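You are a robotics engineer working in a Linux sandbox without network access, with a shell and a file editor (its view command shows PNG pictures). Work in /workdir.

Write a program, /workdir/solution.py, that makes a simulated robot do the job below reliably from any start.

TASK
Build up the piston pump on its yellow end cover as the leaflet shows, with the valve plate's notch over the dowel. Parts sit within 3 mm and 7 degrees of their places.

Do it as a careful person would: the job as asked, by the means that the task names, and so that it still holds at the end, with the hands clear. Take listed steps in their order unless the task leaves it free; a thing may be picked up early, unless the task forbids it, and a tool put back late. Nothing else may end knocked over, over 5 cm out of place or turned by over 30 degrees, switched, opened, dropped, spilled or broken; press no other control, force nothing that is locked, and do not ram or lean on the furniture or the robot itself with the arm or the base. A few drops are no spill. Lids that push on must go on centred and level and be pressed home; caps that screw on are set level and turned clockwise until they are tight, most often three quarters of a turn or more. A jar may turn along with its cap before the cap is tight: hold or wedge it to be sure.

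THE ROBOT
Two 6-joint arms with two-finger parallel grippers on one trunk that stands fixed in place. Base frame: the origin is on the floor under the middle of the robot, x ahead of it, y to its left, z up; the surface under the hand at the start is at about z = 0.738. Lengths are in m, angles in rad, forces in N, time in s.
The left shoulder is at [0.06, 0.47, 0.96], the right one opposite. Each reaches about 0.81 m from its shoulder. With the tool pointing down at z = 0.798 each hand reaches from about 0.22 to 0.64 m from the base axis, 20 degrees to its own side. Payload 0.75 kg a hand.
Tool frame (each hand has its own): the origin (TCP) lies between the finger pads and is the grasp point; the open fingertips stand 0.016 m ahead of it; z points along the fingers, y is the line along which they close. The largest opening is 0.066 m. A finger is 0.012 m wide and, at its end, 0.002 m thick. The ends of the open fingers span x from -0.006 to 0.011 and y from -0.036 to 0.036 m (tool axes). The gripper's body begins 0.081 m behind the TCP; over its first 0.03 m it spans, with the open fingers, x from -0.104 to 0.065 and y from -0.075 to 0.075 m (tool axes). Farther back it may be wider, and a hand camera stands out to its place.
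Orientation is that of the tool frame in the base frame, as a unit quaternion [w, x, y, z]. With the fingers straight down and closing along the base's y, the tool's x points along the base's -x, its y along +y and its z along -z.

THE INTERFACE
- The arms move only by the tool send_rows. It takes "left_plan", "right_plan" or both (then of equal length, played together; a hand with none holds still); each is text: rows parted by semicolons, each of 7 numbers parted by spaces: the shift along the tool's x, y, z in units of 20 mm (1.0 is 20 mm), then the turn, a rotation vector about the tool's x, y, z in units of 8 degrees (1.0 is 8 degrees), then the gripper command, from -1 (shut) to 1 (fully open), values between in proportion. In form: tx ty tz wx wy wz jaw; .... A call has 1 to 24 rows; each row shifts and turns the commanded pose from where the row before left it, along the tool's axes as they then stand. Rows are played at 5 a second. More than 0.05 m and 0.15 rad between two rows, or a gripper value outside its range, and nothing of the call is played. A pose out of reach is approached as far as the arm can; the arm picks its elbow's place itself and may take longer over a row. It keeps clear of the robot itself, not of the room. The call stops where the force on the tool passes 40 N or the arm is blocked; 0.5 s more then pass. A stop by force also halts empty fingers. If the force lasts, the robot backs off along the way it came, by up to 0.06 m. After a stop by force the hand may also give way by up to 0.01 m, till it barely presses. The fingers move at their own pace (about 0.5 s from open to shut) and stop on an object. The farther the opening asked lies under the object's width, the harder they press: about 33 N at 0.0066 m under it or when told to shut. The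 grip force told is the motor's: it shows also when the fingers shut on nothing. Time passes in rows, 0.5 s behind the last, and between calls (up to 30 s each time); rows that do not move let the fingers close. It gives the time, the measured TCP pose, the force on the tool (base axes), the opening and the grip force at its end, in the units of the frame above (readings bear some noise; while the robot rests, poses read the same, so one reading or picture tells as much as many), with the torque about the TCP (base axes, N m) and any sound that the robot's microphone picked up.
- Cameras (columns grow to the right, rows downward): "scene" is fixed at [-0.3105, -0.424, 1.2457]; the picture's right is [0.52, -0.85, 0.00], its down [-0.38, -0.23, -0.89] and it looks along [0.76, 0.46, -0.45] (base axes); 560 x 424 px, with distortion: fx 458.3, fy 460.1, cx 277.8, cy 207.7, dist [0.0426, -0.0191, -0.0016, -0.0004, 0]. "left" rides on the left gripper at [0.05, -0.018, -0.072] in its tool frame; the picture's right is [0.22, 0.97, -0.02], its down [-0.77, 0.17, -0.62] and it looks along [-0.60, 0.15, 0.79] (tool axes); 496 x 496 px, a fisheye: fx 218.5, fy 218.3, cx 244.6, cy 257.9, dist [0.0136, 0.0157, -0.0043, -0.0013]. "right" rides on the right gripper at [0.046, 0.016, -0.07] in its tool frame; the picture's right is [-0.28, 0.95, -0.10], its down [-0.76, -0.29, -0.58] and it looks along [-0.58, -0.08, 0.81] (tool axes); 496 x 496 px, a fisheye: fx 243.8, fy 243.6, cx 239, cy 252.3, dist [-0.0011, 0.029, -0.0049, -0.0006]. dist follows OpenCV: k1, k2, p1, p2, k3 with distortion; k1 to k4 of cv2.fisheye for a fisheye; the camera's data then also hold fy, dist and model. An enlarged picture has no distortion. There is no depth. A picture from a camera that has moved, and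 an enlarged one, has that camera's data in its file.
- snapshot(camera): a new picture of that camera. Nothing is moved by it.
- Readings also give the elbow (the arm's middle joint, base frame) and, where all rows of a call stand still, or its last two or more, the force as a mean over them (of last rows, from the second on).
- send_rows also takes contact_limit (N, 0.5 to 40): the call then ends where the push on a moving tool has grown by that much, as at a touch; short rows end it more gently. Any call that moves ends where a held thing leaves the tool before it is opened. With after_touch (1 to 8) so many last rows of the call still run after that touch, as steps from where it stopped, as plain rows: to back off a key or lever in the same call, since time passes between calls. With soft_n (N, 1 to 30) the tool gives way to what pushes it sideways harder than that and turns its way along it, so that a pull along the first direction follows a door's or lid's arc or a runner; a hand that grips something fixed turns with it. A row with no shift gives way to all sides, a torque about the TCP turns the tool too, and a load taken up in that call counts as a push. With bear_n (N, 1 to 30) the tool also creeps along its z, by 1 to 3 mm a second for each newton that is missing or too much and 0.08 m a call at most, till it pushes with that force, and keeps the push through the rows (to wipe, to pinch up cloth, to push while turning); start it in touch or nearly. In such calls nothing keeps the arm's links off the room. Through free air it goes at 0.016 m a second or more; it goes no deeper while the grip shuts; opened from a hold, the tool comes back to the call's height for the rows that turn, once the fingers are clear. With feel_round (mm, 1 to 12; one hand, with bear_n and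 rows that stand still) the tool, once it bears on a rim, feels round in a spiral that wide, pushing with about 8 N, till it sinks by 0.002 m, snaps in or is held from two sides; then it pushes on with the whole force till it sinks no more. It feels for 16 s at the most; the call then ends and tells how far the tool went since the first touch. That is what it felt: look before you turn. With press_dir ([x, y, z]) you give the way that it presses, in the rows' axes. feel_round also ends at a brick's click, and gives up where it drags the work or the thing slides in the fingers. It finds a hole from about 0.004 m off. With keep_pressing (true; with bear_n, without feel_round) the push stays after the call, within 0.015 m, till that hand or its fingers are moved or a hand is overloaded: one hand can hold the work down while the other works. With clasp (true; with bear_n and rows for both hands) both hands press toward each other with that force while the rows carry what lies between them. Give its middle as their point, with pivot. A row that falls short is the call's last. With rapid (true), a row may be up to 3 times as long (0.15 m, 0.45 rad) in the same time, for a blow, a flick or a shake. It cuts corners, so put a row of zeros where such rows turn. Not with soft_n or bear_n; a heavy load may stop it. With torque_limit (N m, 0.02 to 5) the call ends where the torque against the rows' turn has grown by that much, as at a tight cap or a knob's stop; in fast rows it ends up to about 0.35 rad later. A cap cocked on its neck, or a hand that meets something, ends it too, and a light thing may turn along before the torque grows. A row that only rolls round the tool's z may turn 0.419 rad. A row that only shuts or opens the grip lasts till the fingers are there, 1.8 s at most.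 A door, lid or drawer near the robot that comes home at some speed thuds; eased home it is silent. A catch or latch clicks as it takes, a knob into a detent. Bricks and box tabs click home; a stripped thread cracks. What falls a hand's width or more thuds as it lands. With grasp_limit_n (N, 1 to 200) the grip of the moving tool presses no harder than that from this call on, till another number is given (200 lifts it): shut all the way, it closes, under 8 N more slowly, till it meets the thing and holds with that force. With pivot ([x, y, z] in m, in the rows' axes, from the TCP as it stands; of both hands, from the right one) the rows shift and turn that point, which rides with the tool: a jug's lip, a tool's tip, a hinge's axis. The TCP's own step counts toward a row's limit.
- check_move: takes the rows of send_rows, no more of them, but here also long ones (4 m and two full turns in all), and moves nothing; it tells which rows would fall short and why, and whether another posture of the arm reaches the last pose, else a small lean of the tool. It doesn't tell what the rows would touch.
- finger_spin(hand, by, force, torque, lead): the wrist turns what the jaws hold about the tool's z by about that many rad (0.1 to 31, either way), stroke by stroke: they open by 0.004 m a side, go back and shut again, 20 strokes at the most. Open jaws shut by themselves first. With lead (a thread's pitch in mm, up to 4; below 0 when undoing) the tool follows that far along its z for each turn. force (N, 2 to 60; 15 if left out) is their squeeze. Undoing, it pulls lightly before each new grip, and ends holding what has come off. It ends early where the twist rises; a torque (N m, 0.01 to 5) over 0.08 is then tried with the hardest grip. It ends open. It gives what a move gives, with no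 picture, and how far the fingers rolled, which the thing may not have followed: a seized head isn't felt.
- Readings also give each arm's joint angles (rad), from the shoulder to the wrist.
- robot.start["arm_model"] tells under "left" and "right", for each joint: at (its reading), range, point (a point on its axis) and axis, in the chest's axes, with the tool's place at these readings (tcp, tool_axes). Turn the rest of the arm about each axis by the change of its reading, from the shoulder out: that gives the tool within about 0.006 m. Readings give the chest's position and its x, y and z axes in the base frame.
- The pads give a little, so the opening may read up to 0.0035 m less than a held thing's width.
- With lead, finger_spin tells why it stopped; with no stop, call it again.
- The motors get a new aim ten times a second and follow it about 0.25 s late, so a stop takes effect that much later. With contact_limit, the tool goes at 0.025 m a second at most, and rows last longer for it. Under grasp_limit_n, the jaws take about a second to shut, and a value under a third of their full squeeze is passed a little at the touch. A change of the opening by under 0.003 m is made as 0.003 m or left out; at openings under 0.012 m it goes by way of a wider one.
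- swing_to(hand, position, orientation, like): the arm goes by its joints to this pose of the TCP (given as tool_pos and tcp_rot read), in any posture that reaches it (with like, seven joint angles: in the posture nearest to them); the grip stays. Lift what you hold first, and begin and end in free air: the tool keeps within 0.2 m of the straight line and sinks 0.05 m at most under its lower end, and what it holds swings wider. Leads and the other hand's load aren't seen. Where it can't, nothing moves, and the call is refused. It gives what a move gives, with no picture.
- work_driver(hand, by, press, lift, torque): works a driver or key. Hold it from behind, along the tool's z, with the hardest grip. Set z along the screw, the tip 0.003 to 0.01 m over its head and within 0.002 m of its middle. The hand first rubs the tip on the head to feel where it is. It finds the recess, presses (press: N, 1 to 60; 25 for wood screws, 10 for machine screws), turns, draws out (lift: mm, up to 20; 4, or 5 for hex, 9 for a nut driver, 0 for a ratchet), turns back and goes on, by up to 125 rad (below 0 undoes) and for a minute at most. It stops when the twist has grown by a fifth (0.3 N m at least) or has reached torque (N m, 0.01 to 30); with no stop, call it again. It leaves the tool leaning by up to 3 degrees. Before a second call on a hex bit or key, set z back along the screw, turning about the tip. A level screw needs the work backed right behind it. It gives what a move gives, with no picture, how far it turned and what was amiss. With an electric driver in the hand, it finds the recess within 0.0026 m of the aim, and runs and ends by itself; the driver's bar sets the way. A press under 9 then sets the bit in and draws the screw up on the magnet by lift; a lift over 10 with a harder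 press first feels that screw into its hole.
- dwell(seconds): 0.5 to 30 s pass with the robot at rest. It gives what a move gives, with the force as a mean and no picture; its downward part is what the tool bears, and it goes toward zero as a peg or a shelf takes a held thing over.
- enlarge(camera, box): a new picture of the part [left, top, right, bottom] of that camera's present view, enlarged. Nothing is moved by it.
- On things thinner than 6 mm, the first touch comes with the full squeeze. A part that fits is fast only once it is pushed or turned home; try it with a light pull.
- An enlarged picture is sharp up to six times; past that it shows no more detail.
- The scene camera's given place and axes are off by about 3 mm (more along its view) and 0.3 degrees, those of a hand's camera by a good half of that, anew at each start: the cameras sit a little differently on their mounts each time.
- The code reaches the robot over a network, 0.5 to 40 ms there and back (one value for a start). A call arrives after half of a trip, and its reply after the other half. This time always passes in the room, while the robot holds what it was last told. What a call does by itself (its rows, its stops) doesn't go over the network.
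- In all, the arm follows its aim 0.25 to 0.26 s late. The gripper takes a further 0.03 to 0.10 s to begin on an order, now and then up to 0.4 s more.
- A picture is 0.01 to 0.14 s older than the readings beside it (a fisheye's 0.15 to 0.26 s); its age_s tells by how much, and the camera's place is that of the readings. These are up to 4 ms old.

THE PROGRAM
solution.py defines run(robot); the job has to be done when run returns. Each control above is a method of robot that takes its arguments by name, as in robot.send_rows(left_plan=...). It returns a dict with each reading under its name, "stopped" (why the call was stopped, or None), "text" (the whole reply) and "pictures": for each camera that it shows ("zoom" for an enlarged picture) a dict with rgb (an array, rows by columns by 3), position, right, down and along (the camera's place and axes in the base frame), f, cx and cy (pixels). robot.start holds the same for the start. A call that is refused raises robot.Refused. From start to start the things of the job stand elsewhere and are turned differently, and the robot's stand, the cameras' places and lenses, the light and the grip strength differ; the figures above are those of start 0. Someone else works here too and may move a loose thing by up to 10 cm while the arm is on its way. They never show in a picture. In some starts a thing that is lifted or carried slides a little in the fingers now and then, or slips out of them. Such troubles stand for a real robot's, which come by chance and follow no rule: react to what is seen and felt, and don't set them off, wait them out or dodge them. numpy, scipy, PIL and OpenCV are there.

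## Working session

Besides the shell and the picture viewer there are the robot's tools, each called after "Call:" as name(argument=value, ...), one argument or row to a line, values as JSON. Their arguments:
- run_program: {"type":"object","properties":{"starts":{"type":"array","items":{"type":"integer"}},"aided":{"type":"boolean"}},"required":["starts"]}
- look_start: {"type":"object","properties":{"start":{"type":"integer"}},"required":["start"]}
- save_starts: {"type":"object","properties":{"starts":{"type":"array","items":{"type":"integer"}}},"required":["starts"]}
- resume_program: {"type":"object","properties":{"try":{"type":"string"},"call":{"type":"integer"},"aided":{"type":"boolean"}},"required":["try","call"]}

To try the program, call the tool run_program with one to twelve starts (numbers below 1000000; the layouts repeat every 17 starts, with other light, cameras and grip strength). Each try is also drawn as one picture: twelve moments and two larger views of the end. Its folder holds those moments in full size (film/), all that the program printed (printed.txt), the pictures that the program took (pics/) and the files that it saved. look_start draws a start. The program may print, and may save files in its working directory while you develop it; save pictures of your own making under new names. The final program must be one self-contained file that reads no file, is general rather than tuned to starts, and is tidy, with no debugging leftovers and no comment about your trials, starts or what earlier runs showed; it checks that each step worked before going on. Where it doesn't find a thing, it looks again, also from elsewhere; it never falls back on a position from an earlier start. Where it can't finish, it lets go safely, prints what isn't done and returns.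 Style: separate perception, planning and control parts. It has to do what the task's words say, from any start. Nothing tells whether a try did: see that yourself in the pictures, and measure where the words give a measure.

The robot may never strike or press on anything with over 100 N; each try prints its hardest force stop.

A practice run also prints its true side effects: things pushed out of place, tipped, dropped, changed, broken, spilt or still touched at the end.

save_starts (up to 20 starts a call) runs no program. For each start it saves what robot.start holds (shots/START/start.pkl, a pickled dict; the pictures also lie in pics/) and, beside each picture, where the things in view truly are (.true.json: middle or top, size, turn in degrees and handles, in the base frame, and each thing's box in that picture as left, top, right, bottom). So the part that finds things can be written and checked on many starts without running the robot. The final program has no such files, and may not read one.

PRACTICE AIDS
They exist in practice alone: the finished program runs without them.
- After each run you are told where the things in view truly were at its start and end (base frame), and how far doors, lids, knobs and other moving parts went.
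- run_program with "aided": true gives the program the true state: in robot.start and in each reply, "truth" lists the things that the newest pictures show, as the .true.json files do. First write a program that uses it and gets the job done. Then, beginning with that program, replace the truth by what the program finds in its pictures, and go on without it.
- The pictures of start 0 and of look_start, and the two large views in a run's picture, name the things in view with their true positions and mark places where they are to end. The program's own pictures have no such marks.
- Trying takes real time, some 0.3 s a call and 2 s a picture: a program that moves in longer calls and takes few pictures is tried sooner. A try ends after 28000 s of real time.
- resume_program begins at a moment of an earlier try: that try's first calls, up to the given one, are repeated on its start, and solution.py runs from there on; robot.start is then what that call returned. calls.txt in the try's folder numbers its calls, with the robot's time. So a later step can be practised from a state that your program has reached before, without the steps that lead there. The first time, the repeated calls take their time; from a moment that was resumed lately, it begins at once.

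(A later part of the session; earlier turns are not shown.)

```bash
cd /workdir; cat src/76_fitter.py
```

```text
class Fitter:
    """Puts held parts on the pump and sees them home."""

    def __init__(self, pump, mover, steady):
        self.pump, self.bench, self.mover, self.steady = pump, pump.bench, mover, steady

    def _check_hold(self, arm):
        arm.settle()
        Handler.check_grip(arm)
        if not self.bench.observe_held(arm):
            raise Failed(f"the {arm.held.kind.name} cannot be made out in the fingers")

    def _look_at_guides(self, arm, kind):
        """Measures what a part has to be lined up with; tells whether any of it was seen."""
        seen = [self.bench.observe(arm, guide) for guide in self.pump.guides(kind)]
        if kind is PISTON:
            return self.bench.observe_rotor(arm) or self.steady.present and self.bench.observe_rotor(self.steady.arm)
        return any(seen)

    def _seated(self, arm, heading, height=0.0):
        """The tool pose in which the held part is that far over its seat."""
        kind = arm.held.kind
        return shifted(arm.placing(self.pump.seat(kind), heading, kind.symmetry), height * UP)

    def _line_up(self, arm, heading):
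        """Brings the held part over its seat, by way of a place from where the camera sees past it."""
        kind, pump = arm.held.kind, self.pump
        over = self._seated(arm, heading, pump.hover(kind) + 4 * MM)
        sight = apply(over, arm.hold[:3, 3]) - apply(over, self.bench.calibration.mount(arm.hand)[:3, 3])
        shadow = max(kind.radius + sight @ direction(heading), 0) * kind.height / -sight[2]
        aside = pump.part(COVER).top - pump.seat(kind)[:3, 3] - (0.032 + kind.radius + shadow) * direction(heading)
        self.mover.travel(arm, shifted(over, aside * [1, 1, 0]), 0.7)
        if kind is PISTON:
            self.steady.hold()
        self._check_hold(arm)
        if not self._look_at_guides(arm, kind):
            raise Failed("the pump is not where it was")
        arm.follow(straight(arm.tool, self._seated(arm, heading, pump.hover(kind))), 0.4)
        self._check_hold(arm)
        if kind is PISTON:
            self.bench.observe_rotor(arm)

    def _show_piston(self, arm, heading):
        """Holds the piston before the steadying hand's camera, as its own sees it only end on."""
        watcher = self.steady.arm
        place = watcher.camera[:3, 3] + 0.13 * direction(self.steady.heading) - 0.05 * UP
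        self.mover.travel(arm, arm.placing(upright(place), heading, 0), 0.7)
        self._check_hold(arm)
        self.bench.observe_swing(arm, watcher)

    @staticmethod
    def _rounds(kind):
        """For each round, where a part is tried in turn, in mm outward from the shoulder and across.

        An arm that bears down slides outward. A slender part, which may hang askew, is tried all round.
        """
        middle = np.array([-0.5, 0, 0])
        ring = [middle + 2.2 * direction(sixth * TURN / 6) for sixth in (3, 1, 5, 2, 4, 0)]
        if kind is PISTON:
            return [[aim] for aim in (middle, middle, *ring, middle)]
        return 2 * [[middle, *ring] if kind is SHAFT else [(-0.7, 0, 0), (-1.2, 0.8, 0), (-1.2, -0.8, 0), (-2, 0, 0)]]

    def _enter(self, arm, heading, aim):
        """Lowers the held part onto what guides it; tells whether it went on."""
        kind = arm.held.kind
        mouth, bite = self._seated(arm, heading, self.pump.entry(kind)), (7.5 if kind is PISTON else 5.5) * MM
        goal = shifted(mouth, rot_z(arm.chain.bearing(mouth[:3, 3])) @ aim * MM)
        arm.approach(shifted(goal, 2 * MM * UP), arm.foot, self.pump.leeway(kind))
        if (arm.lower(shifted(goal, -bite * UP), arm.foot, 4 * MM, 5.0) < 3.6 * MM
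                and (kind is not VALVE or norm(arm.miss(mouth, arm.foot)[:2]) < 2.2 * MM)):
            return True
        arm.lift(0.011, arm.foot, 0.011)
        self._check_hold(arm)
        return False

    def _drive_piston(self, arm, heading):
        """Pushes the held piston through the retainer; tells whether its tip has found the bore."""
        goal = self._seated(arm, heading, self.pump.release(PISTON))
        return arm.press(goal, arm.hold[:3, 3], 12.0) < 8.9 * MM and self.bench.observe_held(arm)

    def insert(self, arm, heading):
        """Lines the held part up and lowers it as far as the fingers can."""
        kind = arm.held.kind
        for aims in self._rounds(kind):
            self._line_up(arm, heading)
            if any(self._enter(arm, heading, aim) for aim in aims):
                if kind is not PISTON:
                    arm.lower(self._seated(arm, heading), arm.foot, 0.013)
                if kind is not PISTON or self._drive_piston(arm, heading):
                    return
            below = -arm.miss(self._seated(arm, heading, self.pump.hover(kind)), arm.foot)[2]
            arm.lift(below, arm.foot, max(below - 8 * MM, 0))
            if kind is PISTON:
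                self.steady.relax()
                self._show_piston(arm, heading)
        raise Failed(f"the {kind.name} does not go in")

    def _press_piston(self, piston, plan, force):
        """Pushes a piston home with the tips of the closed fingers."""
        arm, height = self.mover.arms[plan.hand], self.pump.height_of(piston)
        spot = piston.top - height * UP - 2 * MM * direction(plan.place_heading)
        goal = shifted(grip_pose(1.5 * MM, plan.place_heading, min(plan.lean, 48 * DEG)), spot)
        point = apply(inverse(goal), spot)
        self.mover.travel(arm, shifted(goal, (height + 0.014) * UP), 0.6)
        arm.set_opening(0.0)
        self.steady.hold()
        arm.approach(shifted(goal, (height + 5 * MM) * UP), point, 2 * MM)
        arm.press(goal, point, force)
        self.steady.relax()

    def inspect(self, thing, plan):
        """Looks where a part has come to rest over its seat; tells whether it is there."""
        arm, kind, seen = self.mover.arms[plan.hand], thing.kind, False
        seat = self.pump.seat(kind)[:3, 3]
        spin = wrap(plan.place_heading - arm.chain.bearing(seat)) * -SIDE[arm.hand]
        for back, side in ((0.05, 0.0), (0.035, 1.0), (0.035, -1.0)):
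            self.mover.look_from(arm, seat - back * direction(plan.place_heading + side), 0.25, spin, 38 * DEG)
            self._look_at_guides(arm, kind)
            if self.bench.find_over(arm, thing, self.pump.seat(kind), self.pump.hover(kind) - 0.014):
                if seen or kind is PISTON or self.pump.is_home(thing):
                    return True
                seen = True
        return seen

    def finish(self, thing, plan):
        """Sees a part that rests over its seat home."""
        for force in (20.0, 20.0, 24.0, 28.0):
            if thing.kind is PISTON:
                self._press_piston(thing, plan, force)
            if not self.inspect(thing, plan):
                self.bench.lose(thing)
                raise Failed(f"the {thing.kind.name} is not to be seen on the pump")
            if self.pump.is_home(thing):
                self.pump.accept(thing)
                return
            if not self.pump.is_started(thing):
                break
        raise Failed(f"the {thing.kind.name} stays {self.pump.height_of(thing) / MM:.0f} mm over its seat")
```

```bash
cd /workdir; cat src/40_bench.py; grep -n "def locate_swung" -A40 src/30_views.py; cat dev/hooks.py dev/x_show.py dev/resume.py
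```

```text
# ------------------------------------------------------------------------------------------------
# Perception: what stands on the bench
# ------------------------------------------------------------------------------------------------

PROFILE_FIT, GOOD_FIT, SURE_FIT, CERTAIN_FIT = 0.33, 0.5, 0.6, 0.72
FAINT_MATCH, LIKELY_MATCH = 0.3, 0.42


@dataclass(eq=False)
class Thing:
    kind: Kind
    pose: np.ndarray
    level: float = None     # height of its top over the table, if it stands upright on something known
    fitted: bool = False
    mark: Landmark = None

    @property
    def top(self):
        return self.pose[:3, 3]

    @property
    def on_pedestal(self):
        return abs((self.level or 0) - self.kind.height - BOARD_SIZE[2] - ON_PEDESTAL) < MM

    @property
    def solid(self):
        if self.kind is COVER:
            return Solid(self.pose, COVER.height, half=(0.064, 0.056))
        return Solid(self.pose, self.kind.height, self.kind.radius)


class Bench:
    """The robot's knowledge of the parts, kept up to date by looking at them."""

    def __init__(self, calibration):
        self.calibration = calibration
        self.chart = Chart()
        self.things = []
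        self.last_seen = {}
        self.fixtures = []
        self.standing_hand = []

    def all(self, kind, fitted=None):
        return [t for t in self.things if t.kind is kind and fitted in (None, t.fitted)]

    def lacks(self, kind):
        return len(self.all(kind)) < ORDER.count(kind)

    def lose(self, thing):
        """Notes that a thing is no longer where it was."""
        self.things.remove(thing)
        self.last_seen[thing.kind] = thing.top

    def lost_near(self, kind, place):
        return self.lacks(kind) and kind in self.last_seen and norm((self.last_seen[kind] - place)[:2]) < 0.04

    def solids(self, without=None):
        table = Solid(upright(self.calibration.table * UP), 0.2, 2.0)
        return [table, *self.fixtures, *self.standing_hand, *(t.solid for t in self.things if t is not without)]

    def heights_round(self, thing, place):
        """The heights of all that would be under a part at that place, or close beside it."""
        solids = [*self.fixtures[:2], *(t.solid for t in self.things if t is not thing)]
        return [self.calibration.table, *(s.pose[2, 3] for s in solids if s.aside(place) < thing.kind.radius + 6 * MM)]

    def bedded(self, profile, pose):
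        """The pose in which a slender part lies there, on what is under its middle or under its ends."""
        solids = [self.solids()[0], *self.fixtures[:2], self.all(COVER)[0].solid]
        tip, middle, top = (max(s.pose[2, 3] for s in solids if s.aside(apply(pose, (x * profile.radius, 0, 0))) < 0)
                            for x in (-0.9, 0, 0.9))
        tip, top = (middle, middle) if middle >= max(tip, top) else (tip, top)
        slope = profile.slope + np.arcsin((top - tip) / (2 * profile.radius))
        return make_pose(rot_z(np.arctan2(pose[1, 0], pose[0, 0])) @ rot_y(-slope),
                         [*pose[:2, 3], (tip + top) / 2 + profile.height])

    def view(self, arm, kind, pose, reach):
        """An enlarged view of a part near a pose, with the held part and taller neighbours masked."""
        view = arm.zoom(pose, kind.radius + reach, kind.relief)
        if view:
            to_camera = inverse(self.calibration.camera(view.stance))
            mirrored = 1.5 * MM if kind is SPRING else 0.0
            for thing in self.things:
                top = arm.tool @ arm.hold if thing is arm.held else thing.pose
                above = top[2, 3] - pose[2, 3]
                if above > 3 * MM and thing.kind is not COVER and level_distance(top, pose) < 0.15:
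                    view.hide_cylinder(to_camera @ top, thing.kind.radius + mirrored, min(thing.kind.height, above))
        return view

    def measure(self, arm, kind, pose, reach, yaws=None, lifts=(0.0,), tilt=LEVEL):
        """A good fit of a part near that pose, or None."""
        view = self.view(arm, kind, pose, reach)
        if view is None:
            return None
        guess = inverse(self.calibration.camera(view.stance)) @ pose
        fit = locate(view, kind, guess, reach, all_yaws(kind, 4 * DEG) if yaws is None else yaws, lifts, tilt)
        return fit if fit and fit.quality > GOOD_FIT else None

    def pose_of(self, fit, guess=None, spread=None):
        """A fit's pose in the base frame, blended with a guess if one is given."""
        camera = self.calibration.camera(fit.stance)
        return camera @ (fit.pose if guess is None else fit.blend(inverse(camera) @ guess, spread))

    def level_of(self, thing, fit):
        """How badly a fit agrees with the likeliest support at its place, and the top's height on that one."""
        kind, table, place = thing.kind, self.calibration.table, self.pose_of(fit)[:3, 3]
        feet = [(0.0, max((kind.radius - 3 * MM - solid.aside(place) for solid in self.fixtures[:2]), default=0))]
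        for solid, berth in zip(self.fixtures, (ON_PEDESTAL, IN_RACK)):
            feet += [(solid.height + rise, solid.aside(place)) for rise in {0, berth * (kind.berth == berth)}]
        feet += [(other.top[2] - table, 0) for other in self.things
                 if other.kind.wide and other is not thing and other.solid.aside(place) < 0]
        doubt = (0.0032 + 0.12 * MM / kind.radius) * norm(fit.pose[:3, 3]) + 0.2 * MM
        return min((np.hypot((table + foot + kind.height - place[2]) / doubt, np.clip(conflict / (4 * MM), 0, 3)),
                    foot + kind.height) for foot, conflict in feet)

    def record(self, thing, fit, stays=1.2 * MM):
        """Takes in a fit of an upright thing; farther off than `stays`, it has been moved."""
        seen, mark = self.pose_of(fit), thing.mark
        spread = spread_of(0.05, 0.3 * MM, 0.15 * DEG, 0.2)
        guess = upright([*seen[:2, 3], self.calibration.table + thing.level], yaw_of(seen))
        seen = self.pose_of(fit, guess, spread) if stays < 0.01 else seen
        if (mark is None or abs(mark.level - thing.level) > MM or level_distance(seen, mark.pose) > stays
                or abs(wrap(yaw_of(seen) - mark.state[3])) * thing.kind.radius > stays):
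            thing.mark = Landmark(np.append(seen[:3, 3], yaw_of(seen)), thing.level)
        self.calibration.add(fit, thing.mark)
        thing.pose = self.pose_of(fit, thing.mark.pose, spread)

    def record_loose(self, thing, fit):
        """Takes in a fit of a loose thing, which may lie askew or on something unknown."""
        disagreement, thing.level = self.level_of(thing, fit)
        if disagreement > 4 or tilt_of(self.pose_of(fit)) > 3 * DEG:
            thing.pose, thing.level, thing.mark = self.pose_of(fit), None, None
        else:
            self.record(thing, fit, stays=4 * MM)

    def observe(self, arm, thing, reach=8 * MM):
        """Looks at a thing again; tells whether it is there."""
        kind, before = thing.kind, thing.pose
        if kind.slender and lies(before):
            return self.observe_lying(arm, thing)
        fit = self.measure(arm, kind, before, reach) if thing.level else None
        if not thing.fitted and (fit is None or fit.quality < CERTAIN_FIT):
            other = self.measure(arm, kind, before, reach, lifts=(-8 * MM, 0, 8 * MM),
                                 tilt=ASKEW if kind.wide else LEVEL)
            if fit is None or other and other.quality > fit.quality + 0.15:
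                fit = other
        if fit:
            (self.record if thing.fitted else self.record_loose)(thing, fit)
        if kind is COVER and level_distance(thing.pose, before) > 2 * MM:
            self.carry([part for part in self.things if part.fitted and part is not thing], before, thing.pose)
        return fit is not None

    def observe_lying(self, arm, thing):
        """Looks at a slender part that has fallen over; tells whether it is there."""
        profile, reach = PROFILES[thing.kind], 0.012
        place = self.bedded(profile, thing.pose @ inverse(profile.to_part))
        if (view := self.view(arm, profile, place, reach)) is None:
            return False
        camera = self.calibration.camera(view.stance)
        guess = inverse(camera) @ place
        fit = locate(view, profile, guess, reach, np.arange(-24, 25, 2) * DEG, (0.0,), 2 * DEG)
        if fit is None or fit.quality < PROFILE_FIT:
            return False
        score, pose = right_way_round(view, profile, fit.blend(guess, spread_of(0.05, 0.1 * MM, 0.1 * DEG, 0.5)))
        thing.pose = camera @ pose @ profile.to_part
        return score > 0.75

    def observe_rotor(self, arm):
        """Looks at the fitted retainer together with the pistons in it; tells whether it is there."""
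        retainer, count = self.all(RETAINER)[0], len(self.all(PISTON, fitted=True))
        guess = shifted(retainer.pose, (PISTON.seated - RETAINER.seated) * UP)
        yaws = np.arange(-24, 25, 3) * DEG
        fit = (self.measure(arm, ROTORS[count], guess, 6 * MM, yaws)
               or self.measure(arm, ROTORS[count], guess, 0.014, yaws, tilt=ASKEW))
        if fit:
            seen = self.pose_of(fit, guess, spread_of(0.05, 0.3 * MM, 0.15 * DEG, 0.5))
            self.set_rotor(upright([*seen[:2, 3], retainer.top[2]], yaw_of(seen)))
        return fit is not None

    def set_rotor(self, pose):
        """Gives the fitted retainer a new pose; the pistons in it go along."""
        retainer = self.all(RETAINER)[0]
        self.carry([retainer, *self.all(PISTON, fitted=True)], retainer.pose, pose)

    @staticmethod
    def carry(things, before, after):
        """Lets upright things go along with the motion from one upright pose to another."""
        for thing in things:
            pose = after @ inverse(before) @ thing.pose
            thing.pose, thing.mark = upright(pose[:3, 3], yaw_of(pose)), None

    def find_over(self, arm, thing, seat, highest):
        """Looks for a part on its seat and up to that far straight over it; tells whether it is there."""
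        before = thing.pose
        for tilt in (LEVEL, ASKEW) if thing.kind.wide else (LEVEL,):
            for height in np.arange(0, highest + 4 * MM, 7 * MM):
                thing.pose = shifted(seat, height * UP)
                fit = self.measure(arm, thing.kind, thing.pose, 4 * MM + height / 20, lifts=(0, 3.5 * MM), tilt=tilt)
                if fit:
                    thing.pose = self.pose_of(fit, upright(thing.top, yaw_of(self.pose_of(fit))),
                                              spread_of(0.8 * MM + height / 15, 0.02, tilt, 0.5))
                    return True
        thing.pose = before
        return False

    def observe_held(self, arm):
        """Measures how the held part sits in the fingers; tells whether it was seen."""
        kind, mount = arm.held.kind, self.calibration.mount(arm.hand)
        top_shows = (inverse(arm.hold) @ mount)[2, 3] > 0.03
        if not top_shows or (view := arm.zoom(arm.tool @ arm.hold, kind.radius + 7 * MM, kind.relief)) is None:
            return False
        yaws = np.arange(-20, 21, 4) * DEG if kind.symmetry else [0.0]
        fit = locate(view, kind, inverse(mount) @ arm.hold, 7 * MM, yaws, (0, -4 * MM),
                     (0.3 if kind.slender else 4) * DEG)
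        if fit is None or fit.quality < GOOD_FIT:
            return False
        arm.hold = mount @ fit.pose
        return True

    def observe_swing(self, arm, watcher):
        """Measures from the side, with the other hand's camera, how a slender part has swung in the fingers."""
        profile, spread = PROFILES[arm.held.kind], np.array([1.2 * MM] * 3 + [0.1 * DEG, 3 * DEG, 0.7 * DEG])
        held = np.arctan2(-arm.hold[2, 2], arm.hold[0, 2])

        def swung(angle):
            return arm.tool @ make_pose(rot_y(held + angle), arm.hold[:3, 3]) @ upright((-profile.radius, 0, 0))

        if (view := watcher.zoom(swung(0) @ upright(0.012 * UP), profile.radius + 6 * MM, 0.024)) is None:
            return False
        to_camera = inverse(self.calibration.camera(view.stance))
        fit = best_fit(fit_edges(view, profile, search(view, profile, to_camera @ swung(angle), 3 * MM, [0.0]), spread)
                       for angle in np.arange(-24, 25, 2) * DEG)
        if fit is None or fit.quality < PROFILE_FIT:
            return False
        x, _, z = (inverse(arm.tool) @ self.pose_of(fit))[:3, 0]
        arm.hold = make_pose(rot_y(np.arctan2(-z, x) - held) @ arm.hold[:3, :3], arm.hold[:3, 3])
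        return True

    def survey(self, arm):
        """A plain picture, which also goes into the chart."""
        view = arm.snapshot()
        self.chart.add(view, self.calibration.camera(view.stance), self.calibration.table)
        return view

    def scan(self, arm, kinds, least_match):
        """Adds the parts of those kinds that are under the hand's camera and are not yet known."""
        view = self.survey(arm)
        to_camera = inverse(self.calibration.camera(view.stance))
        for kind in kinds:
            for thing in self.things if kind not in self.last_seen else []:
                view.hide_cylinder(to_camera @ thing.pose, thing.kind.radius + MM, thing.kind.height)
            self._scan_standing(arm, view, kind, least_match)
            if kind.slender and self.lacks(kind) and (kind in self.last_seen or least_match < LIKELY_MATCH):
                self._scan_lying(arm, view, kind)

    def _candidates(self, view, kind, feet):
        camera, table = self.calibration.camera(view.stance), self.calibration.table
        planes = [inverse(camera) @ upright([*camera[:2, 3], table + foot + kind.height]) for foot in feet]
        return [each for plane in planes for each in candidates(view, kind, plane, 0.7 * (camera[2, 3] - table), 24)]

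    def _is_new(self, camera, point):
        """Whether the line of sight to a point passes clear of the tops of all known things."""
        ray = point - camera[:3, 3]
        return min(norm(np.cross(thing.top - point, ray)) for thing in self.things) > 0.012 * norm(ray)

    def _scan_standing(self, arm, view, kind, least_match):
        camera, tried, misses = self.calibration.camera(view.stance), [], 0
        for score, pose in sorted(self._candidates(view, kind, (3 * MM, 22 * MM)), key=lambda each: -each[0]):
            if score < least_match or misses == 7 or not self.lacks(kind):
                break
            place = camera @ pose
            sight = np.linspace(place[:3, 3] + 0.015 * UP, camera[:3, 3], 30)
            if (all(norm(np.cross(pose[:3, 3], ray)) > kind.radius for ray in tried)
                    and self._is_new(camera, place[:3, 3])
                    and view.shows(apply(pose, cylinder_points(kind.radius, 0, 1))).mean() > 0.8
                    and all(solid.distances(sight).min() > 0 for solid in self.solids())):
                tried.append(pose[:3, 3] / norm(pose[:3, 3]))
                misses += not self.identify(arm, kind, place)

    def _scan_lying(self, arm, view, kind):
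        camera, profile, found = self.calibration.camera(view.stance), PROFILES[kind], []
        for match, pose in self._candidates(view, profile, (0.0, COVER.height)):
            score, pose = right_way_round(view, profile, pose)
            found.append((match * score, Thing(kind, camera @ pose @ profile.to_part)))
        for score, thing in sorted(found, key=lambda each: -each[0])[:8]:
            if score > 0.19 and self.lacks(kind) and self._is_new(camera, thing.top) and self.observe_lying(arm, thing):
                self.things.append(thing)

    def identify(self, arm, kind, place):
        """Looks closely whether a part of that kind is near a pose, and adds it if so."""
        fallen = kind.wide and kind in self.last_seen
        lifts = self.calibration.table + np.array([0, 8, 17, 30]) * MM + kind.height - place[2, 3]
        fit = self.measure(arm, kind, place, 5 * MM, lifts=lifts, tilt=ASKEW if fallen else LEVEL)
        thing = Thing(kind, place)
        if fit and fit.quality > SURE_FIT and (self.level_of(thing, fit)[0] < 2.6
                                               or fallen and fit.quality > CERTAIN_FIT):
            self.things.append(thing)
            self.record_loose(thing, fit)
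        return thing in self.things
305:def locate_swung(view, hanging):
306-    """The best fit of a held piston that may have swung about y through its head, or None."""
307-    head, spread = upright((HELD_PISTON.radius, 0, 0)), np.array([1.2 * MM] * 3 + [0.1 * DEG, 3 * DEG, 2 * DEG])
308-    guesses = [hanging @ head @ make_pose(rot_y(swing) @ rot_z(lean)) @ inverse(head)
309-               for swing in np.arange(-24, 25, 3) * DEG for lean in np.array([-3, 0, 3]) * DEG]
310-    return best_fit(fit_edges(view, HELD_PISTON, guess, spread) for guess in guesses)
311-
312-
313-def band_score(view, profile, pose):
314-    """How well the brass or the splines of a part that is seen from the side show where they should."""
315-    along, across = np.arange(-profile.radius / MM + 2, profile.radius / MM + 12), np.arange(-3.6, 3.7, 0.3)
316-    points = np.array([[(x, y, 0) for x in along] for y in across]) * MM
317-    eye = inverse(pose)[:3, 3] * [0, 1, 1]
318-    pixels = view.lens.project(apply(pose, points + 0.8 * profile.height * eye / norm(eye)))
319-    strip = np.log(sample(view.rgb, pixels) + 15.0)
320-    grooves = cv2.morphologyEx(strip.mean(2), cv2.MORPH_BLACKHAT, np.ones((7, 1), np.uint8))
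321-    seen = (8 * grooves if profile.splined else strip[..., 0] - strip[..., 2]).mean(0)
322-    spread = np.cov(seen, np.searchsorted(profile.bands, along) % 2)
323-    return spread[0, 1] / np.sqrt((spread[0, 0] + 0.1**2) * spread[1, 1])
324-
325-
326-def right_way_round(view, profile, pose):
327-    """The band score and the pose of a lying part, turned end for end if that agrees better."""
328-    return max(((band_score(view, profile, each), each) for each in (pose, pose @ upright((0, 0, 0), np.pi))),
329-               key=lambda option: option[0])
330-
331-
332-def dowel_scores(view, cover):
333-    """How sharply something stands out at each of the four places where the dowel may be."""
334-    scores = np.full(4, np.nan)
335-    for quarter in range(4):
336-        plane = cover @ upright(rot_z(quarter * TURN / 4) @ DOWEL)
337-        image, clear = view.flatten(plane, 5 * MM, 0.4 * MM)
338-        if clear.all():
339-            grey = np.log(image.mean(2) + 30)
340-            detail = cv2.GaussianBlur(grey, (0, 0), 0.8) - cv2.GaussianBlur(grey, (0, 0), 2.0)
341-            scores[quarter] = abs(detail[6:-6, 6:-6]).mean()
342-    return scores


# ---- development hooks ----
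import pickle, time, traceback
cv2.setNumThreads(1)
np.set_printoptions(precision=2, suppress=True, linewidth=220)
PICS=[];LOG=[];CALL=[0];TRUTH=[];NOW=[0.];JOB=[None];T0=time.time()
class _Robot:
    def __init__(s,r): s._r=r;s.start=r.start;s.Refused=r.Refused;s.note(r.start)
    def note(s,rep):
        for t in rep.get('truth',[]) or []:
            TRUTH[:]=[o for o in TRUTH if not(o['name']==t['name'] and ('piston' not in t['name'] or 'block' in t['name'] or norm(np.subtract(o['centre'],t['centre']))<.005))]+[t]
    def __getattr__(s,n):
        def f(**k):
            rep=getattr(s._r,n)(**k);CALL[0]+=1;s.note(rep);NOW[0]=rep.get('time',NOW[0])
            for c,p in (rep.get('pictures') or {}).items(): p['call']=CALL[0];p['cam']=c;PICS.append(CALL[0])
            if 'out of reach' in rep.get('text',''): say('REPLY',[l for l in rep['text'].split('\n') if 'reach' in l])
            if rep.get('stopped') or 'ound' in rep.get('text','').replace('round',''): say('REPLY',rep.get('stopped'),[l for l in rep['text'].split('\n') if 'ound' in l])
            return rep
        return f
TRACE=open('trace.txt','w')
def say(*a): print('%4d %4.0f/%.0f'%(CALL[0],NOW[0],time.time()-T0),*a,flush=True,file=TRACE)
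def wrapm(cls,name,after=None,before=None):
    old=getattr(cls,name)
    def f(*a,**k):
        if before: before(*a,**k)
        r=old(*a,**k)
        if after: after(r,*a,**k)
        return r
    setattr(cls,name,f)
def _v(r,v,p,st,mount,op,plane):
    v.pic={k:x for k,x in p.items() if k!='rgb'};v.op=op
    LOG.append(dict(t='view',pic=v.pic,hand=st.hand,joints=st.joints,load=st.load,mount=mount,op=op,plane=plane,cam=JOB[0].calibration.camera(st),table=JOB[0].calibration.table))
wrapm(View,'__init__',_v)
wrapm(Job,'__init__',before=lambda j,r:JOB.__setitem__(0,j))
_locate=locate
def locate(view,kind,guess,reach,yaws,lifts=(0.,),tilt=.5*DEG):
    f=_locate(view,kind,guess,reach,yaws,lifts,tilt)
    LOG.append(dict(t='fit',pic=view.pic,kind=kind.name if kind not in ROTORS else 'rotor%d'%ROTORS.index(kind),guess=guess,reach=reach,yaws=yaws,lifts=lifts,tilt=tilt,clear=cv2.imencode('.png',view.clear)[1],pose=f and f.pose,q=f and f.quality,cam=JOB[0].calibration.camera(view.stance)))
    if f: d=to_motion(inverse(guess)@f.pose);say('  fit',view.stance.hand[0],kind.name,'q%.2f'%f.quality,d[:3]/MM,d[3:]/DEG)
    else: say('  fit',kind.name,None)
    return f
wrapm(Arm,'_send',lambda r,a,*x:LOG.append(dict(t='send',call=CALL[0],hand=a.hand,aim=a.aim,joints=a.joints,tool=a.tool,op=a.opening,terms=a.slack.terms.copy(),load=a.load,ft=a._ft)))
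wrapm(Arm,'_read',lambda r,a,rep:setattr(a,'_ft',np.r_[rep[a.hand+'_ft_force'],rep[a.hand+'_ft_torque']]))
wrapm(Arm,'_drive',lambda r,a,path,ways,*x:LOG[-1].update(ways=ways,n=len(path)))
wrapm(Arm,'_best_shift',lambda r,a,*x:setattr(a,'_b',r))
def _st(r,a,g,p,*x,**k):
    LOG[-1].update(miss=a.miss(g,p),turn=to_motion(inverse(g)@a.tool)[3:],b=a._b);say('    step',a.miss(g,p)/MM,LOG[-1]['turn']/DEG,'f %.1f'%a.upward_force)
wrapm(Arm,'step',_st)
wrapm(Arm,'follow',lambda r,a,P,*x,**k:say('    follow',P[-1][:3,3]/MM,(a.tool[:3,3]-P[-1][:3,3])/MM))
wrapm(Arm,'set_opening',lambda r,a,o,*x,**k:say('    open %.1f -> %.1f'%(o/MM,a.opening/MM)))
wrapm(Handler,'pick',before=lambda j,t,p,*x,**k:say('PICK',t.kind.name,t.top/MM,p.hand,'lean %.0f head %.0f -> %.0f cost %.2f'%(p.lean/DEG,wrap(p.pick_heading)/DEG,wrap(p.place_heading)/DEG,p.cost),'real %.0f cpu %.0f'%(time.time()-T0,time.process_time())))
wrapm(Bench,'record',lambda r,b,t,f,*x,**k:say('  rec',t.kind.name,t.top/MM,'%.1f'%(yaw_of(t.pose)/DEG),'dz %.1f'%((b.pose_of(f)[2,3]-t.top[2])/MM)))
wrapm(Bench,'observe_held',lambda r,b,a:say('  HELD',a.held.kind.name,r,to_motion(a.hold@inverse(a._h))[3:]/DEG,(a.hold-a._h)[:3,3]/MM,'tilt %.1f'%(tilt_of(a.tool@a.hold)/DEG),'M %.2f'%norm(a._ft[3:5])),lambda b,a:setattr(a,'_h',a.hold))
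def _sw(r,b,a,w):
    LOG.append(dict(t='swing',call=CALL[0],tool=a.tool,hold=a._h,cam=w.camera));say('SWING',r,to_motion(a.hold@inverse(a._h))[3:]/DEG)
wrapm(Bench,'observe_swing',_sw,lambda b,a,w:setattr(a,'_h',a.hold))
wrapm(Bench,'observe_lying',lambda r,b,a,t:say('LYING',t.kind.name,r,t.top/MM,t.pose[:3,2]))
wrapm(Fitter,'_enter',lambda r,j,a,*x:say('ENTER',r))
wrapm(Handler,'set_down',before=lambda j,a,st,*x:say('SETDOWN',a.hand,a.held.kind.name,st.top/MM))
wrapm(Job,'recover',before=lambda j:(say('RECOVER'),_ck(j,'rk')))
wrapm(Arm,'approach',lambda r,a,g,p,t:say('  APPROACH',a.miss(g,p)/MM))
wrapm(Fitter,'insert',lambda r,j,a,*x:say('INSERT',a.held.kind.name,r))
wrapm(Bench,'observe_rotor',lambda r,b,a:say('  ROTOR',a.hand,r,(b.all(RETAINER)[0].top-b.all(COVER)[0].top)/MM,'%.1f'%(yaw_of(b.all(RETAINER)[0].pose)/DEG)))
wrapm(Bench,'find_over',lambda r,b,a,t,seat,*x:say('SITS',t.kind.name,None if not r else (t.pose-seat)[:3,3]/MM,'' if not r else '%.1f'%(wrap(yaw_of(t.pose)-yaw_of(seat),TURN/max(t.kind.symmetry,1))/DEG)))
wrapm(Bench,'record_loose',lambda r,b,t,f:t.level or say('  ODD',t.kind.name,t.top/MM,'tilt %.1f'%(tilt_of(t.pose)/DEG)))
wrapm(Arm,'lower',lambda r,a,*x,**k:say('  LOWER %.1f f %.1f -> %.1f'%(r/MM,a._f0,a.upward_force)),lambda a,*x,**k:setattr(a,'_f0',a.upward_force))
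wrapm(Steady,'hold',lambda r,s:say('STEADY %.0f %.0f'%(s.heading/DEG,s.lean/DEG),s.arm._ft))
wrapm(Arm,'press',lambda r,a,g,p,l:say('  PRESS left %.1f force %.1f'%(r/MM,l),a.miss(g,p)/MM))
wrapm(Arm,'bear',lambda r,a,P,f:say('    bear',a.hand[0],'%.1f'%f,a.tool[2,3]/MM,(a.tool-P[-1])[:3,3]/MM,a.upward_force))
wrapm(Failed,'__init__',lambda r,e,*x:say('TROUBLE',*x))
class _P(pickle.Pickler):
    def persistent_id(s,o):
        if isinstance(o,_Robot): return 'ROBOT'
        if isinstance(o,Kind) or (isinstance(o,type) and globals().get(o.__name__) is o): return [k for k,v in globals().items() if v is o][0]
class _U(pickle.Unpickler):
    def persistent_load(s,n): return globals()[n]
def _ck(j,n='ck'): say('CHECKPOINT',n,j.pump.to_do()[0].name);j._rec=n=='rk';_P(open('ck_%d.pkl'%CALL[0],'wb'),1).dump(j)
wrapm(Job,'fit_next',before=_ck)
wrapm(Job,'gather_pistons',before=_ck)
_run=run
def run(robot):
    try: _run(_Robot(robot))
    except BaseException: print(traceback.format_exc()[-300:]);say(traceback.format_exc())
    finally:
        c=JOB[0].calibration
        say('END real %.0f cpu %.0f'%(time.time()-T0,time.process_time()))
        pickle.dump(dict(log=LOG,piccalls=PICS,truth=TRUTH,errors=c.errors,table=c.table,mounts=c.nominal_mounts,things=[(t.kind.name,t.pose,t.fitted) for t in JOB[0].bench.things]),open('log.pkl','wb'))
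def _pre(f,arm,heading):
    if arm.held.kind is PISTON:
        f._show_piston(arm,heading);arm.hold=arm._h
wrapm(Fitter,'insert',before=_pre)
def _load(robot):
    global ROBOT
    import base64,zlib,io
    ROBOT=robot;job=JOB[0]=_U(io.BytesIO(zlib.decompress(base64.b64decode(CK)))).load();CALL[0]=CKCALL
    return job
def _run(robot):
    job=_load(robot)
    first=[job._rec]
    def step():
        if first and first.pop(): raise Failed('resumed')
        if job.pump.to_do()[0] is VALVE: job.gather_pistons()
    job.attempt(step)
    for _ in range(globals().get('NPARTS',99)):
        if job.pump.to_do(): job.attempt(job.fit_next)
    job.withdraw()
```

```bash
cd /workdir; cat src/55_pump.py src/72_steady.py src/74_handler.py src/78_job.py src/90_run.py; cat tools/t.sh
```

```text
class Pump:
    """Where the parts belong, given those that are fitted so far."""

    BEARING_DEPTH = 11 * MM    # the shaft has some play, and leans about a point that far under the cover's face

    def __init__(self, bench):
        self.bench = bench

    def part(self, kind):
        return self.bench.all(kind, fitted=True)[0]

    def to_do(self):
        """The kinds of the parts that are still to be fitted, in their order."""
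        return ORDER[sum(thing.fitted for thing in self.bench.things if thing.kind is not COVER):]

    def guides(self, kind):
        """The fitted parts that a part has to be lined up with."""
        kinds = {VALVE: [], SHAFT: [], RETAINER: [SHAFT, BARREL], PISTON: []}.get(kind, [SHAFT])
        return [self.part(other) for other in (COVER, *kinds)]

    def seat(self, kind):
        """The pose in which the next part of that kind belongs."""
        cover = self.part(COVER)
        if kind is PISTON:
            position = apply(self.part(RETAINER).pose, BORES[len(self.bench.all(PISTON, fitted=True))])
        elif kind in (VALVE, SHAFT):
            position = cover.top
        else:
            share = (self.mouth(kind) + self.BEARING_DEPTH) / (SHAFT.seated + self.BEARING_DEPTH)
            position = cover.top + share * (self.part(SHAFT).top - cover.top)
        yaw = yaw_of(self.part(BARREL).pose if kind is RETAINER else cover.pose)
        return upright([*position[:2], cover.top[2] + kind.seated], yaw)

    def height_of(self, thing):
        """How far a part that comes next is over its seat."""
        return thing.top[2] - self.seat(thing.kind)[2, 3]

    def occupant(self, kind):
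        """The part of that kind that rests over the next seat and does not count as fitted, or None."""
        return next((thing for thing in self.bench.all(kind, fitted=False)
                     if level_distance(thing.pose, self.seat(kind)) < 9 * MM and not lies(thing.pose)), None)

    def is_started(self, thing):
        """Whether a part is a piston whose tip has entered the barrel."""
        tip = PISTON.seated - PISTON.height
        return thing.kind is PISTON and tip + self.height_of(thing) < BARREL.seated - 5 * MM

    def is_home(self, thing):
        kind, seat = thing.kind, self.seat(thing.kind)
        if kind is VALVE and (abs(wrap(yaw_of(thing.pose) - yaw_of(seat))) > 6 * DEG
                              or level_distance(thing.pose, seat) > 1.5 * MM):
            return False
        return (self.height_of(thing) < {VALVE: 1.1, PISTON: 1.3, SPRING: 5}.get(kind, 2.6) * MM
                and tilt_of(thing.pose) < 6 * DEG)

    def accept(self, thing):
        """Counts a part that is home as fitted."""
        thing.pose = upright(thing.top - self.height_of(thing) * UP, yaw_of(thing.pose))
        thing.level, thing.fitted = COVER.height + thing.kind.seated, True

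    def finished_solids(self):
        cover = self.part(COVER).pose
        return [Solid(shifted(cover, kind.seated * UP), kind.seated, kind.radius) for kind in (SHAFT, THRUST)]

    @staticmethod
    def leeway(kind):
        """How well a part has to be lined up before it is lowered."""
        return {VALVE: 1.0, BARREL: 2.0, RETAINER: 0.9, PISTON: 1.2}.get(kind, 1.3) * MM

    @staticmethod
    def mouth(kind):
        """How high over the cover's face a part first meets what guides it."""
        return {VALVE: 6 * MM, SHAFT: 3.5 * MM, RETAINER: GUIDE.seated, PISTON: RETAINER.seated}.get(kind, SHAFT.seated)

    def entry(self, kind):
        """How far over its seat a part is then."""
        return self.mouth(kind) + kind.height - kind.seated

    @staticmethod
    def hover(kind):
        """How far over its seat a part has to be to move freely over the pump."""
        tallest = VALVE.seated if kind in (VALVE, SHAFT) else SHAFT.seated
        return tallest + 0.014 + kind.height - kind.seated

    @staticmethod
    def release(kind):
        """How far over its seat a part is let go; the fingers have no room between the pistons' heads."""
        return 12 * MM if kind is PISTON else 0.0

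    def station(self, kind):
        return Station(shifted(self.seat(kind), self.release(kind) * UP), kind.grip_depth,
                       min(2 * kind.radius + 8 * MM, FULL_OPENING), self.hover(kind) - self.release(kind),
                       self.bench.solids(self.occupant(kind)), kind.mass)


class Steady:
    """The left hand, holding the retainer down on its guide while the right one fits the pistons.

    The pistons are a friction fit in the retainer and would tip it. The same hand turns the
    retainer from bore to bore, so that each piston goes in on the side where there is room.
    """

    PITCH = TURN / 7
    STROKE = 27 * DEG
    BACKLASH = 4 * DEG    # the barrel, which the pistons drag along, lags the retainer by this
    FORCE = 8.0

    def __init__(self, pump, mover):
        self.pump, self.bench, self.mover = pump, pump.bench, mover
        self.arm = mover.arms["left"]
        self.heading = self.lean = self.grip = None

    @property
    def present(self):
        return self.heading is not None

    def _station(self):
        return Station(upright(self.pump.part(RETAINER).top), 11 * MM, FULL_OPENING, 0.03, self.bench.solids())

    def _look(self):
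        if not self.bench.observe_rotor(self.arm):
            raise Failed("the retainer plate cannot be made out on the pump")

    def _turn_wanted(self):
        """How far clockwise the retainer has to go next; zero once that is not worth a stroke.

        With no piston in, its holes go over the bores; with all in, it is squared up with the cover.
        """
        retainer, count = self.pump.part(RETAINER), len(self.bench.all(PISTON, fitted=True))
        last_place, yaw = CHAINS["right"].bearing(retainer.top) + 228 * DEG, yaw_of(retainer.pose)
        if count == 0:
            retainer.pose = upright(retainer.top, yaw + (last_place - TURN / 4 - yaw) // self.PITCH * self.PITCH)
        if count in (0, 7):
            offset = wrap(yaw - yaw_of(self.pump.part(COVER if count else BARREL).pose), self.PITCH)
            return offset if abs(offset) > 3 * DEG else 0.0
        x, y, _ = self.pump.seat(PISTON)[:3, 3] - retainer.top
        return self.STROKE if wrap(np.arctan2(y, x) - last_place) > 0 else 0.0

    def _come(self):
        station = self._station()
        grip = self.mover.planner.steadying_grip(self.arm.hand, station, self.STROKE)
        if grip is None:
            raise Hopeless("there is no room to hold the retainer plate")
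        self.mover.travel(self.arm, station.grip(*grip, station.rise))
        self.heading, self.lean = grip
        self.mover.parked.add(self.arm.hand)
        self.arm.set_opening(FULL_OPENING)
        self.arm.settle()
        self._look()
        self._go(0)

    def _go(self, back):
        goal = self._station().grip(self.heading + back, self.lean)
        point = apply(inverse(goal), self.pump.part(RETAINER).top)
        self.arm.follow(straight(self.arm.tool, goal), 0.8)
        for _ in range(3):
            if norm(self.arm.miss(goal, point)) > 2.5 * MM:
                self.arm.step(goal, point)

    def _close(self):
        self.arm.set_opening(2 * RETAINER.radius - 8 * MM, rows=4)
        self.grip = self.arm.tool

    def _turn(self, angle):
        self._go(max(angle, 0))
        self._close()
        retainer = self.pump.part(RETAINER).pose
        excess = np.sign(angle) * self.BACKLASH if self.bench.all(PISTON, fitted=True) else 0.0
        angles = [*(np.array([0, 0.15, 0.4, 0.65, 0.88, 1, 1]) * (angle + excess)), angle + excess / 2, angle]
        turned = [retainer @ upright((0, 0, 0), -each) for each in angles]
        poses = [pose @ inverse(retainer) @ self.grip for pose in turned]
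        self.arm.bear(poses, 2.0)
        self.grip = poses[-1]
        self.bench.set_rotor(turned[-1])
        self.relax()
        self._look()

    def stand_by(self):
        """Turns the next bore into its working place, and waits with open fingers round the retainer."""
        if not self.present:
            self._come()
        for _ in range(6):
            if self.pump.to_do()[0] is PISTON and self.pump.occupant(PISTON) or not (angle := self._turn_wanted()):
                self.bench.standing_hand = hand_solids(self.arm.tool)
                return
            self._turn(angle)
        raise Failed("the retainer plate does not turn")

    def hold(self):
        if self.grip is None:
            self._close()
            self.arm.bear([self.grip] * 2, self.FORCE)

    def relax(self):
        if self.grip is not None:
            grip, self.grip = self.grip, None
            self.arm.bear([grip], 0.0)
        if self.present:
            self.arm.set_opening(FULL_OPENING)

    def leave(self):
        """Lets go and lifts the hand clear of the pump."""
        if self.present:
            self.mover.park(self.mover.arms["right"])
            self.relax()
            self.heading, self.bench.standing_hand = None, []
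            self.mover.parked.discard(self.arm.hand)
            self.arm.lift(0.04, FINGER_END * UP)


class Handler:
    """Picks parts up and puts them down."""

    def __init__(self, bench, mover):
        self.bench, self.mover, self.planner = bench, mover, mover.planner

    def station(self, thing, pose=None):
        """Where and how the fingers take a thing as it lies, or would take it in another pose."""
        kind, pose = thing.kind, thing.pose if pose is None else pose
        foot = pose[2, 3] - (kind.radius if lies(pose) else kind.height)
        heights = self.bench.heights_round(thing, pose[:3, 3])
        floor = max(height for height in heights if height <= max(foot + 3 * MM, min(heights)))
        depth = (PROFILES[kind].grip_depth if kind.slender and lies(thing.pose)
                 else min(kind.grip_depth, max(pose[2, 3] - floor, kind.height) - MM))
        return Station(pose, depth, min(2 * kind.radius + 13 * MM, FULL_OPENING),
                       max(max(heights) + 8 * MM - foot, kind.grip_depth + 0.012, 0.02),
                       self.bench.solids(thing), kind.mass)

    def pick(self, thing, plan):
        """Takes a thing and lifts it clear; returns the arm that holds it."""
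        arm, kind = self.mover.arms[plan.hand], thing.kind
        station = self._come_over(arm, thing, plan)
        goal = station.grip(plan.pick_heading, plan.lean)
        point = apply(inverse(goal), thing.top)
        arm.approach(shifted(goal, (station.depth + 2 * MM) * UP), point, 1.6 * MM)
        if arm.lower(goal, point, 7 * MM) > 3 * MM:
            raise Failed(f"the fingers do not get round the {kind.name}")
        arm.hold = inverse(arm.tool) @ thing.pose
        arm.hold[1, 3] = 0
        try:
            arm.set_opening(2 * kind.radius - 3 * MM, rows=5)
            arm.set_opening(0.0)
            arm.held = thing
            self.check_grip(arm)
            self._loosen(arm)
        except Failed:
            arm.held = None
            arm.set_opening(station.opening)
            raise
        arm.lift(station.rise, arm.foot, station.rise)
        self.check_grip(arm)
        return arm

    def _come_over(self, arm, thing, plan):
        """Brings the open fingers over a thing, looking on the way whether it is still there."""
        station = self.station(thing)
        safe = max(station.rise, self.bench.calibration.table + 0.072 + station.depth - station.top[2])
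        for height in sorted({safe, station.depth + 0.012}, reverse=True):
            self.mover.travel(arm, station.grip(plan.pick_heading, plan.lean, height))
            arm.set_opening(station.opening)
            arm.settle()
            if not self.bench.observe(arm, thing, 10 * MM):
                self.bench.lose(thing)
                raise Failed(f"the {thing.kind.name} is no longer where it was")
            station = self.station(thing)
        return station

    def _loosen(self, arm):
        """Makes a gripped part ready to be lifted."""
        thing, kind = arm.held, arm.held.kind
        if thing.on_pedestal and kind.hole <= WIDEST_SPIGOT:
            self._tip(arm)
        for _ in range(2):
            if self.planner.overload(arm.hand, arm.tool, arm.load) and thing.level and not thing.on_pedestal:
                points = np.vstack([hand_points(arm.opening),
                                    apply(arm.hold, cylinder_points(kind.radius, kind.height - 5 * MM, 3))])
                solids = [s for s in self.bench.solids(thing) if s.pose[2, 3] > thing.top[2] - kind.height + 3 * MM]
                arm.bear(self.planner.drag(arm.hand, arm.tool, arm.load, points, solids), 0.0)

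    def _tip(self, arm):
        """Tips a gripped plate toward the board's middle, so that the board stays down, until it gives.

        A plate that sits tight on its spigot would take the board along if it were simply lifted.
        """
        start, axis = arm.tool, upright(arm.held.top, heading_of(arm.tool))
        way = -np.sign(apply(inverse(axis), self.bench.fixtures[0].pose[:3, 3])[1])
        for first, last, rows in ((0, 7, 20), (7, 8, 24), (8, 9, 24), (9, 10, 24)):
            arm.bear([axis @ make_pose(rot_x(way * angle * DEG)) @ inverse(axis) @ start
                      for angle in np.linspace(first, last, rows)], 4.0)
            if self.bench.observe_held(arm) and tilt_of(arm.tool @ arm.hold) > 5 * DEG:
                return
        raise Failed(f"the {arm.held.kind.name} sits tight on its spigot")

    @staticmethod
    def check_grip(arm):
        if not arm.grips:
            raise Failed(f"the {arm.held.kind.name} is not in the fingers")

    @staticmethod
    def let_go(arm, station):
        thing, pose = arm.held, arm.tool @ arm.hold
        thing.pose, thing.level, thing.mark, arm.held = pose, None, None, None
        arm.set_opening(station.opening, rows=3)
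        arm.lift(max(pose[2, 3] - arm.tool[2, 3] + FINGER_END, station.depth) + 0.01, arm.hold[:3, 3])

    def spots(self, thing, hand):
        """Places on the bare table with room for a thing, the handiest for that hand first."""
        table, *solids = self.bench.solids(thing)
        places = np.insert(self.bench.chart.open_places(0.04), 2, table.pose[2, 3], axis=1)
        room = np.min([solid.distances(places + 5 * MM * UP) for solid in solids], axis=0) - thing.kind.radius
        costs = norm(places[:, :2] - [0.37, -0.17 * SIDE[hand]], axis=1) + 3 * np.maximum(0.08 - room, 0)
        chosen = []
        for index in np.argsort(costs)[:150]:
            if room[index] > 0.03 and all(norm(places[index] - other) > 0.055 for other in chosen):
                chosen.append(places[index])
        return chosen[:12]

    def set_down(self, arm, station, heading, symmetry=0):
        self.mover.travel(arm, shifted(arm.placing(station.pose, heading, symmetry), 0.035 * UP), 0.7)
        arm.settle()
        self.bench.observe_held(arm)
        goal = arm.placing(station.pose, heading, symmetry)
        arm.follow(straight(arm.tool, shifted(goal, 0.025 * UP)), 0.4)
        arm.lower(shifted(goal, -1.2 * MM * UP), arm.foot, 6 * MM, 4.0)
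        self.let_go(arm, station)

    def relocate(self, thing, hand, onward):
        """Moves a thing to a place and yaw for which `onward` gives a finite cost; tells whether there is one."""
        keyed, here = int(thing.kind.symmetry == 1), self.station(thing)
        for spot in self.spots(thing, hand):
            options = []
            for yaw in np.arange(6 if keyed else 1) * TURN / 6:
                there = self.station(thing, upright(spot + thing.kind.height * UP, yaw))
                if np.isfinite(cost := onward(there)) and (plan := self.planner.plan(here, there, SIDE, keyed)):
                    options.append((cost + plan.cost, plan, there))
            if options:
                _, plan, there = min(options, key=lambda option: option[0])
                self.set_down(self.pick(thing, plan), there, plan.place_heading, keyed)
                return True
        return False

    def empty(self, arm):
        """Puts aside what a hand holds after a mishap, or notes that it has dropped it."""
        arm.settle()
        thing = arm.held
        thing.pose = arm.tool @ arm.hold
        if arm.opening < 3 * MM:
            arm.held = None
            self.bench.lose(thing)
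            return
        rise = self.station(thing).rise
        arm.lift(rise, arm.foot, rise)
        lean = np.arctan2(arm.hold[0, 2], -arm.hold[2, 2])
        for spot in self.spots(thing, arm.hand):
            station = self.station(thing, upright(spot + thing.kind.height * UP))
            cost, heading = min((self.planner.station_cost(arm.hand, station, heading, lean), heading)
                                for heading in arm.chain.bearing(spot) + Planner.SPINS)
            if np.isfinite(cost):
                self.set_down(arm, station, heading)
                return
        raise Hopeless(f"there is no place to put the {thing.kind.name} down")


class Job:
    """Fits the parts one after the other, and puts things in order after a mishap."""

    TRIES = 6

    def __init__(self, robot):
        mounts = {hand: inverse(read_tool(robot.start, hand)) @ camera_pose(robot.start["pictures"][hand])
                  for hand in SIDE}
        self.calibration = Calibration(mounts)
        self.bench = Bench(self.calibration)
        self.pump = Pump(self.bench)
        self.planner = Planner(self.calibration)
        self.mover = Mover(robot, self.bench, self.planner)
        self.scout = Scout(self.bench, self.mover)
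        self.steady = Steady(self.pump, self.mover)
        self.handler = Handler(self.bench, self.mover)
        self.fitter = Fitter(self.pump, self.mover, self.steady)
        self.plan = None    # how the latest part was taken to the pump

    def gather_pistons(self):
        """Moves the pistons that the right hand could hardly reach past the growing pump."""
        def onward(station):
            crowded = replace(station, solids=station.solids + self.pump.finished_solids())
            return 0.0 if self.planner.can_reach("right", crowded) else np.inf

        for piston in self.bench.all(PISTON):
            if onward(self.handler.station(piston)):
                self.handler.relocate(piston, "right", onward)

    def choose(self, kind):
        """The part of that kind that is easiest to fit, and the way to do it; it is moved first if need be."""
        if not self.bench.all(kind, fitted=False):
            self.steady.leave()
            self.scout.survey()
        occupant = self.pump.occupant(kind)
        things = [occupant] if occupant else self.bench.all(kind, fitted=False)
        if not things:
            raise Hopeless(f"the {kind.name} cannot be found")

        def way(station):
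            return self.planner.plan(station, self.pump.station(kind), ["right"] if kind is PISTON else SIDE,
                                     kind.symmetry)

        def onward(station):
            return plan.cost if (plan := way(station)) else np.inf

        for _ in range(3):
            if kind is PISTON:
                self.steady.stand_by()
            options = [(thing, plan) for thing in things
                       if not lies(thing.pose) and (plan := way(self.handler.station(thing)))]
            if options:
                return min(options, key=lambda option: option[1].cost)
            self.steady.leave()
            hand = "right" if kind is PISTON else self.mover.nearest_arm(things[0].top).hand
            if not any(self.handler.relocate(thing, hand, onward) for thing in things):
                break
        for thing in things:
            self.bench.lose(thing)
        raise Failed(f"the {kind.name} is out of reach")

    def fit_next(self):
        kind = self.pump.to_do()[0]
        if kind is not PISTON and self.steady.present:
            self.steady.stand_by()
            self.steady.leave()
        thing = self.pump.occupant(kind)
        if thing and self.pump.is_started(thing):
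            self.steady.stand_by()
        elif thing is None or not self.pump.is_home(thing):
            thing, self.plan = self.choose(kind)
            self.planner.tried_plans.append(self.plan)
            if kind is PISTON and thing is self.pump.occupant(kind):
                self.steady.hold()
            arm = self.handler.pick(thing, self.plan)
            self.fitter.insert(arm, self.plan.place_heading)
            self.handler.let_go(arm, self.pump.station(kind))
        self.fitter.finish(thing, self.plan)

    def empty_hands(self):
        for arm in self.mover.arms.values():
            if arm.held:
                self.handler.empty(arm)
        self.steady.leave()

    def recover(self):
        """Empties the hands and finds out how things stand."""
        self.empty_hands()
        if self.bench.fixtures and self.pump.to_do():
            self.scout.check_cover()
            kind = self.pump.to_do()[0]
            thing = Thing(kind, self.pump.seat(kind))
            if self.plan and self.bench.lost_near(kind, thing.top):
                self.bench.things.append(thing)
                if not self.fitter.inspect(thing, self.plan):
                    self.bench.lose(thing)
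            self.scout.search()

    def withdraw(self):
        self.empty_hands()
        for arm in self.mover.arms.values():
            self.mover.park(arm)

    def attempt(self, step):
        """Runs a step until it works, and recovers in between."""
        for count in range(1, self.TRIES + 1):
            try:
                if count > 1:
                    self.recover()
                step()
                self.planner.tried_plans = []
                return
            except Failed as trouble:
                if count == self.TRIES or isinstance(trouble, Hopeless):
                    raise
                print(f"Trying again: {trouble}")

    def assemble(self):
        self.attempt(self.scout.survey)
        self.attempt(self.gather_pistons)
        while self.pump.to_do():
            self.attempt(self.fit_next)


def run(robot):
    job = Job(robot)
    try:
        job.assemble()
        print("The pump is built up.")
    except Failed as trouble:
        print(f"Stopping, as {trouble}. Not fitted: {', '.join(kind.name for kind in job.pump.to_do())}.")
    for _ in range(3):
        try:
            job.withdraw()
            return
        except Failed as trouble:
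            print(f"The hands are not clear yet: {trouble}")
#!/bin/bash
# t.sh PATTERN [run prefix] [width]
grep -hE "$1" /workdir/runs/${2:-$(ls /workdir/runs | tail -1 | cut -c1-3)*}/trace.txt | sed -E "s#^ *([0-9]+) +[0-9]+/[0-9]+#\1#" | sed 's/\(\.[0-9]\)[0-9]* /\1 /g; s/\(\.[0-9]\)[0-9]*\]/\1]/g; s/  */ /g; s/\[ /[/g; s/ \]/]/g' | cut -c1-${3:-130}
```

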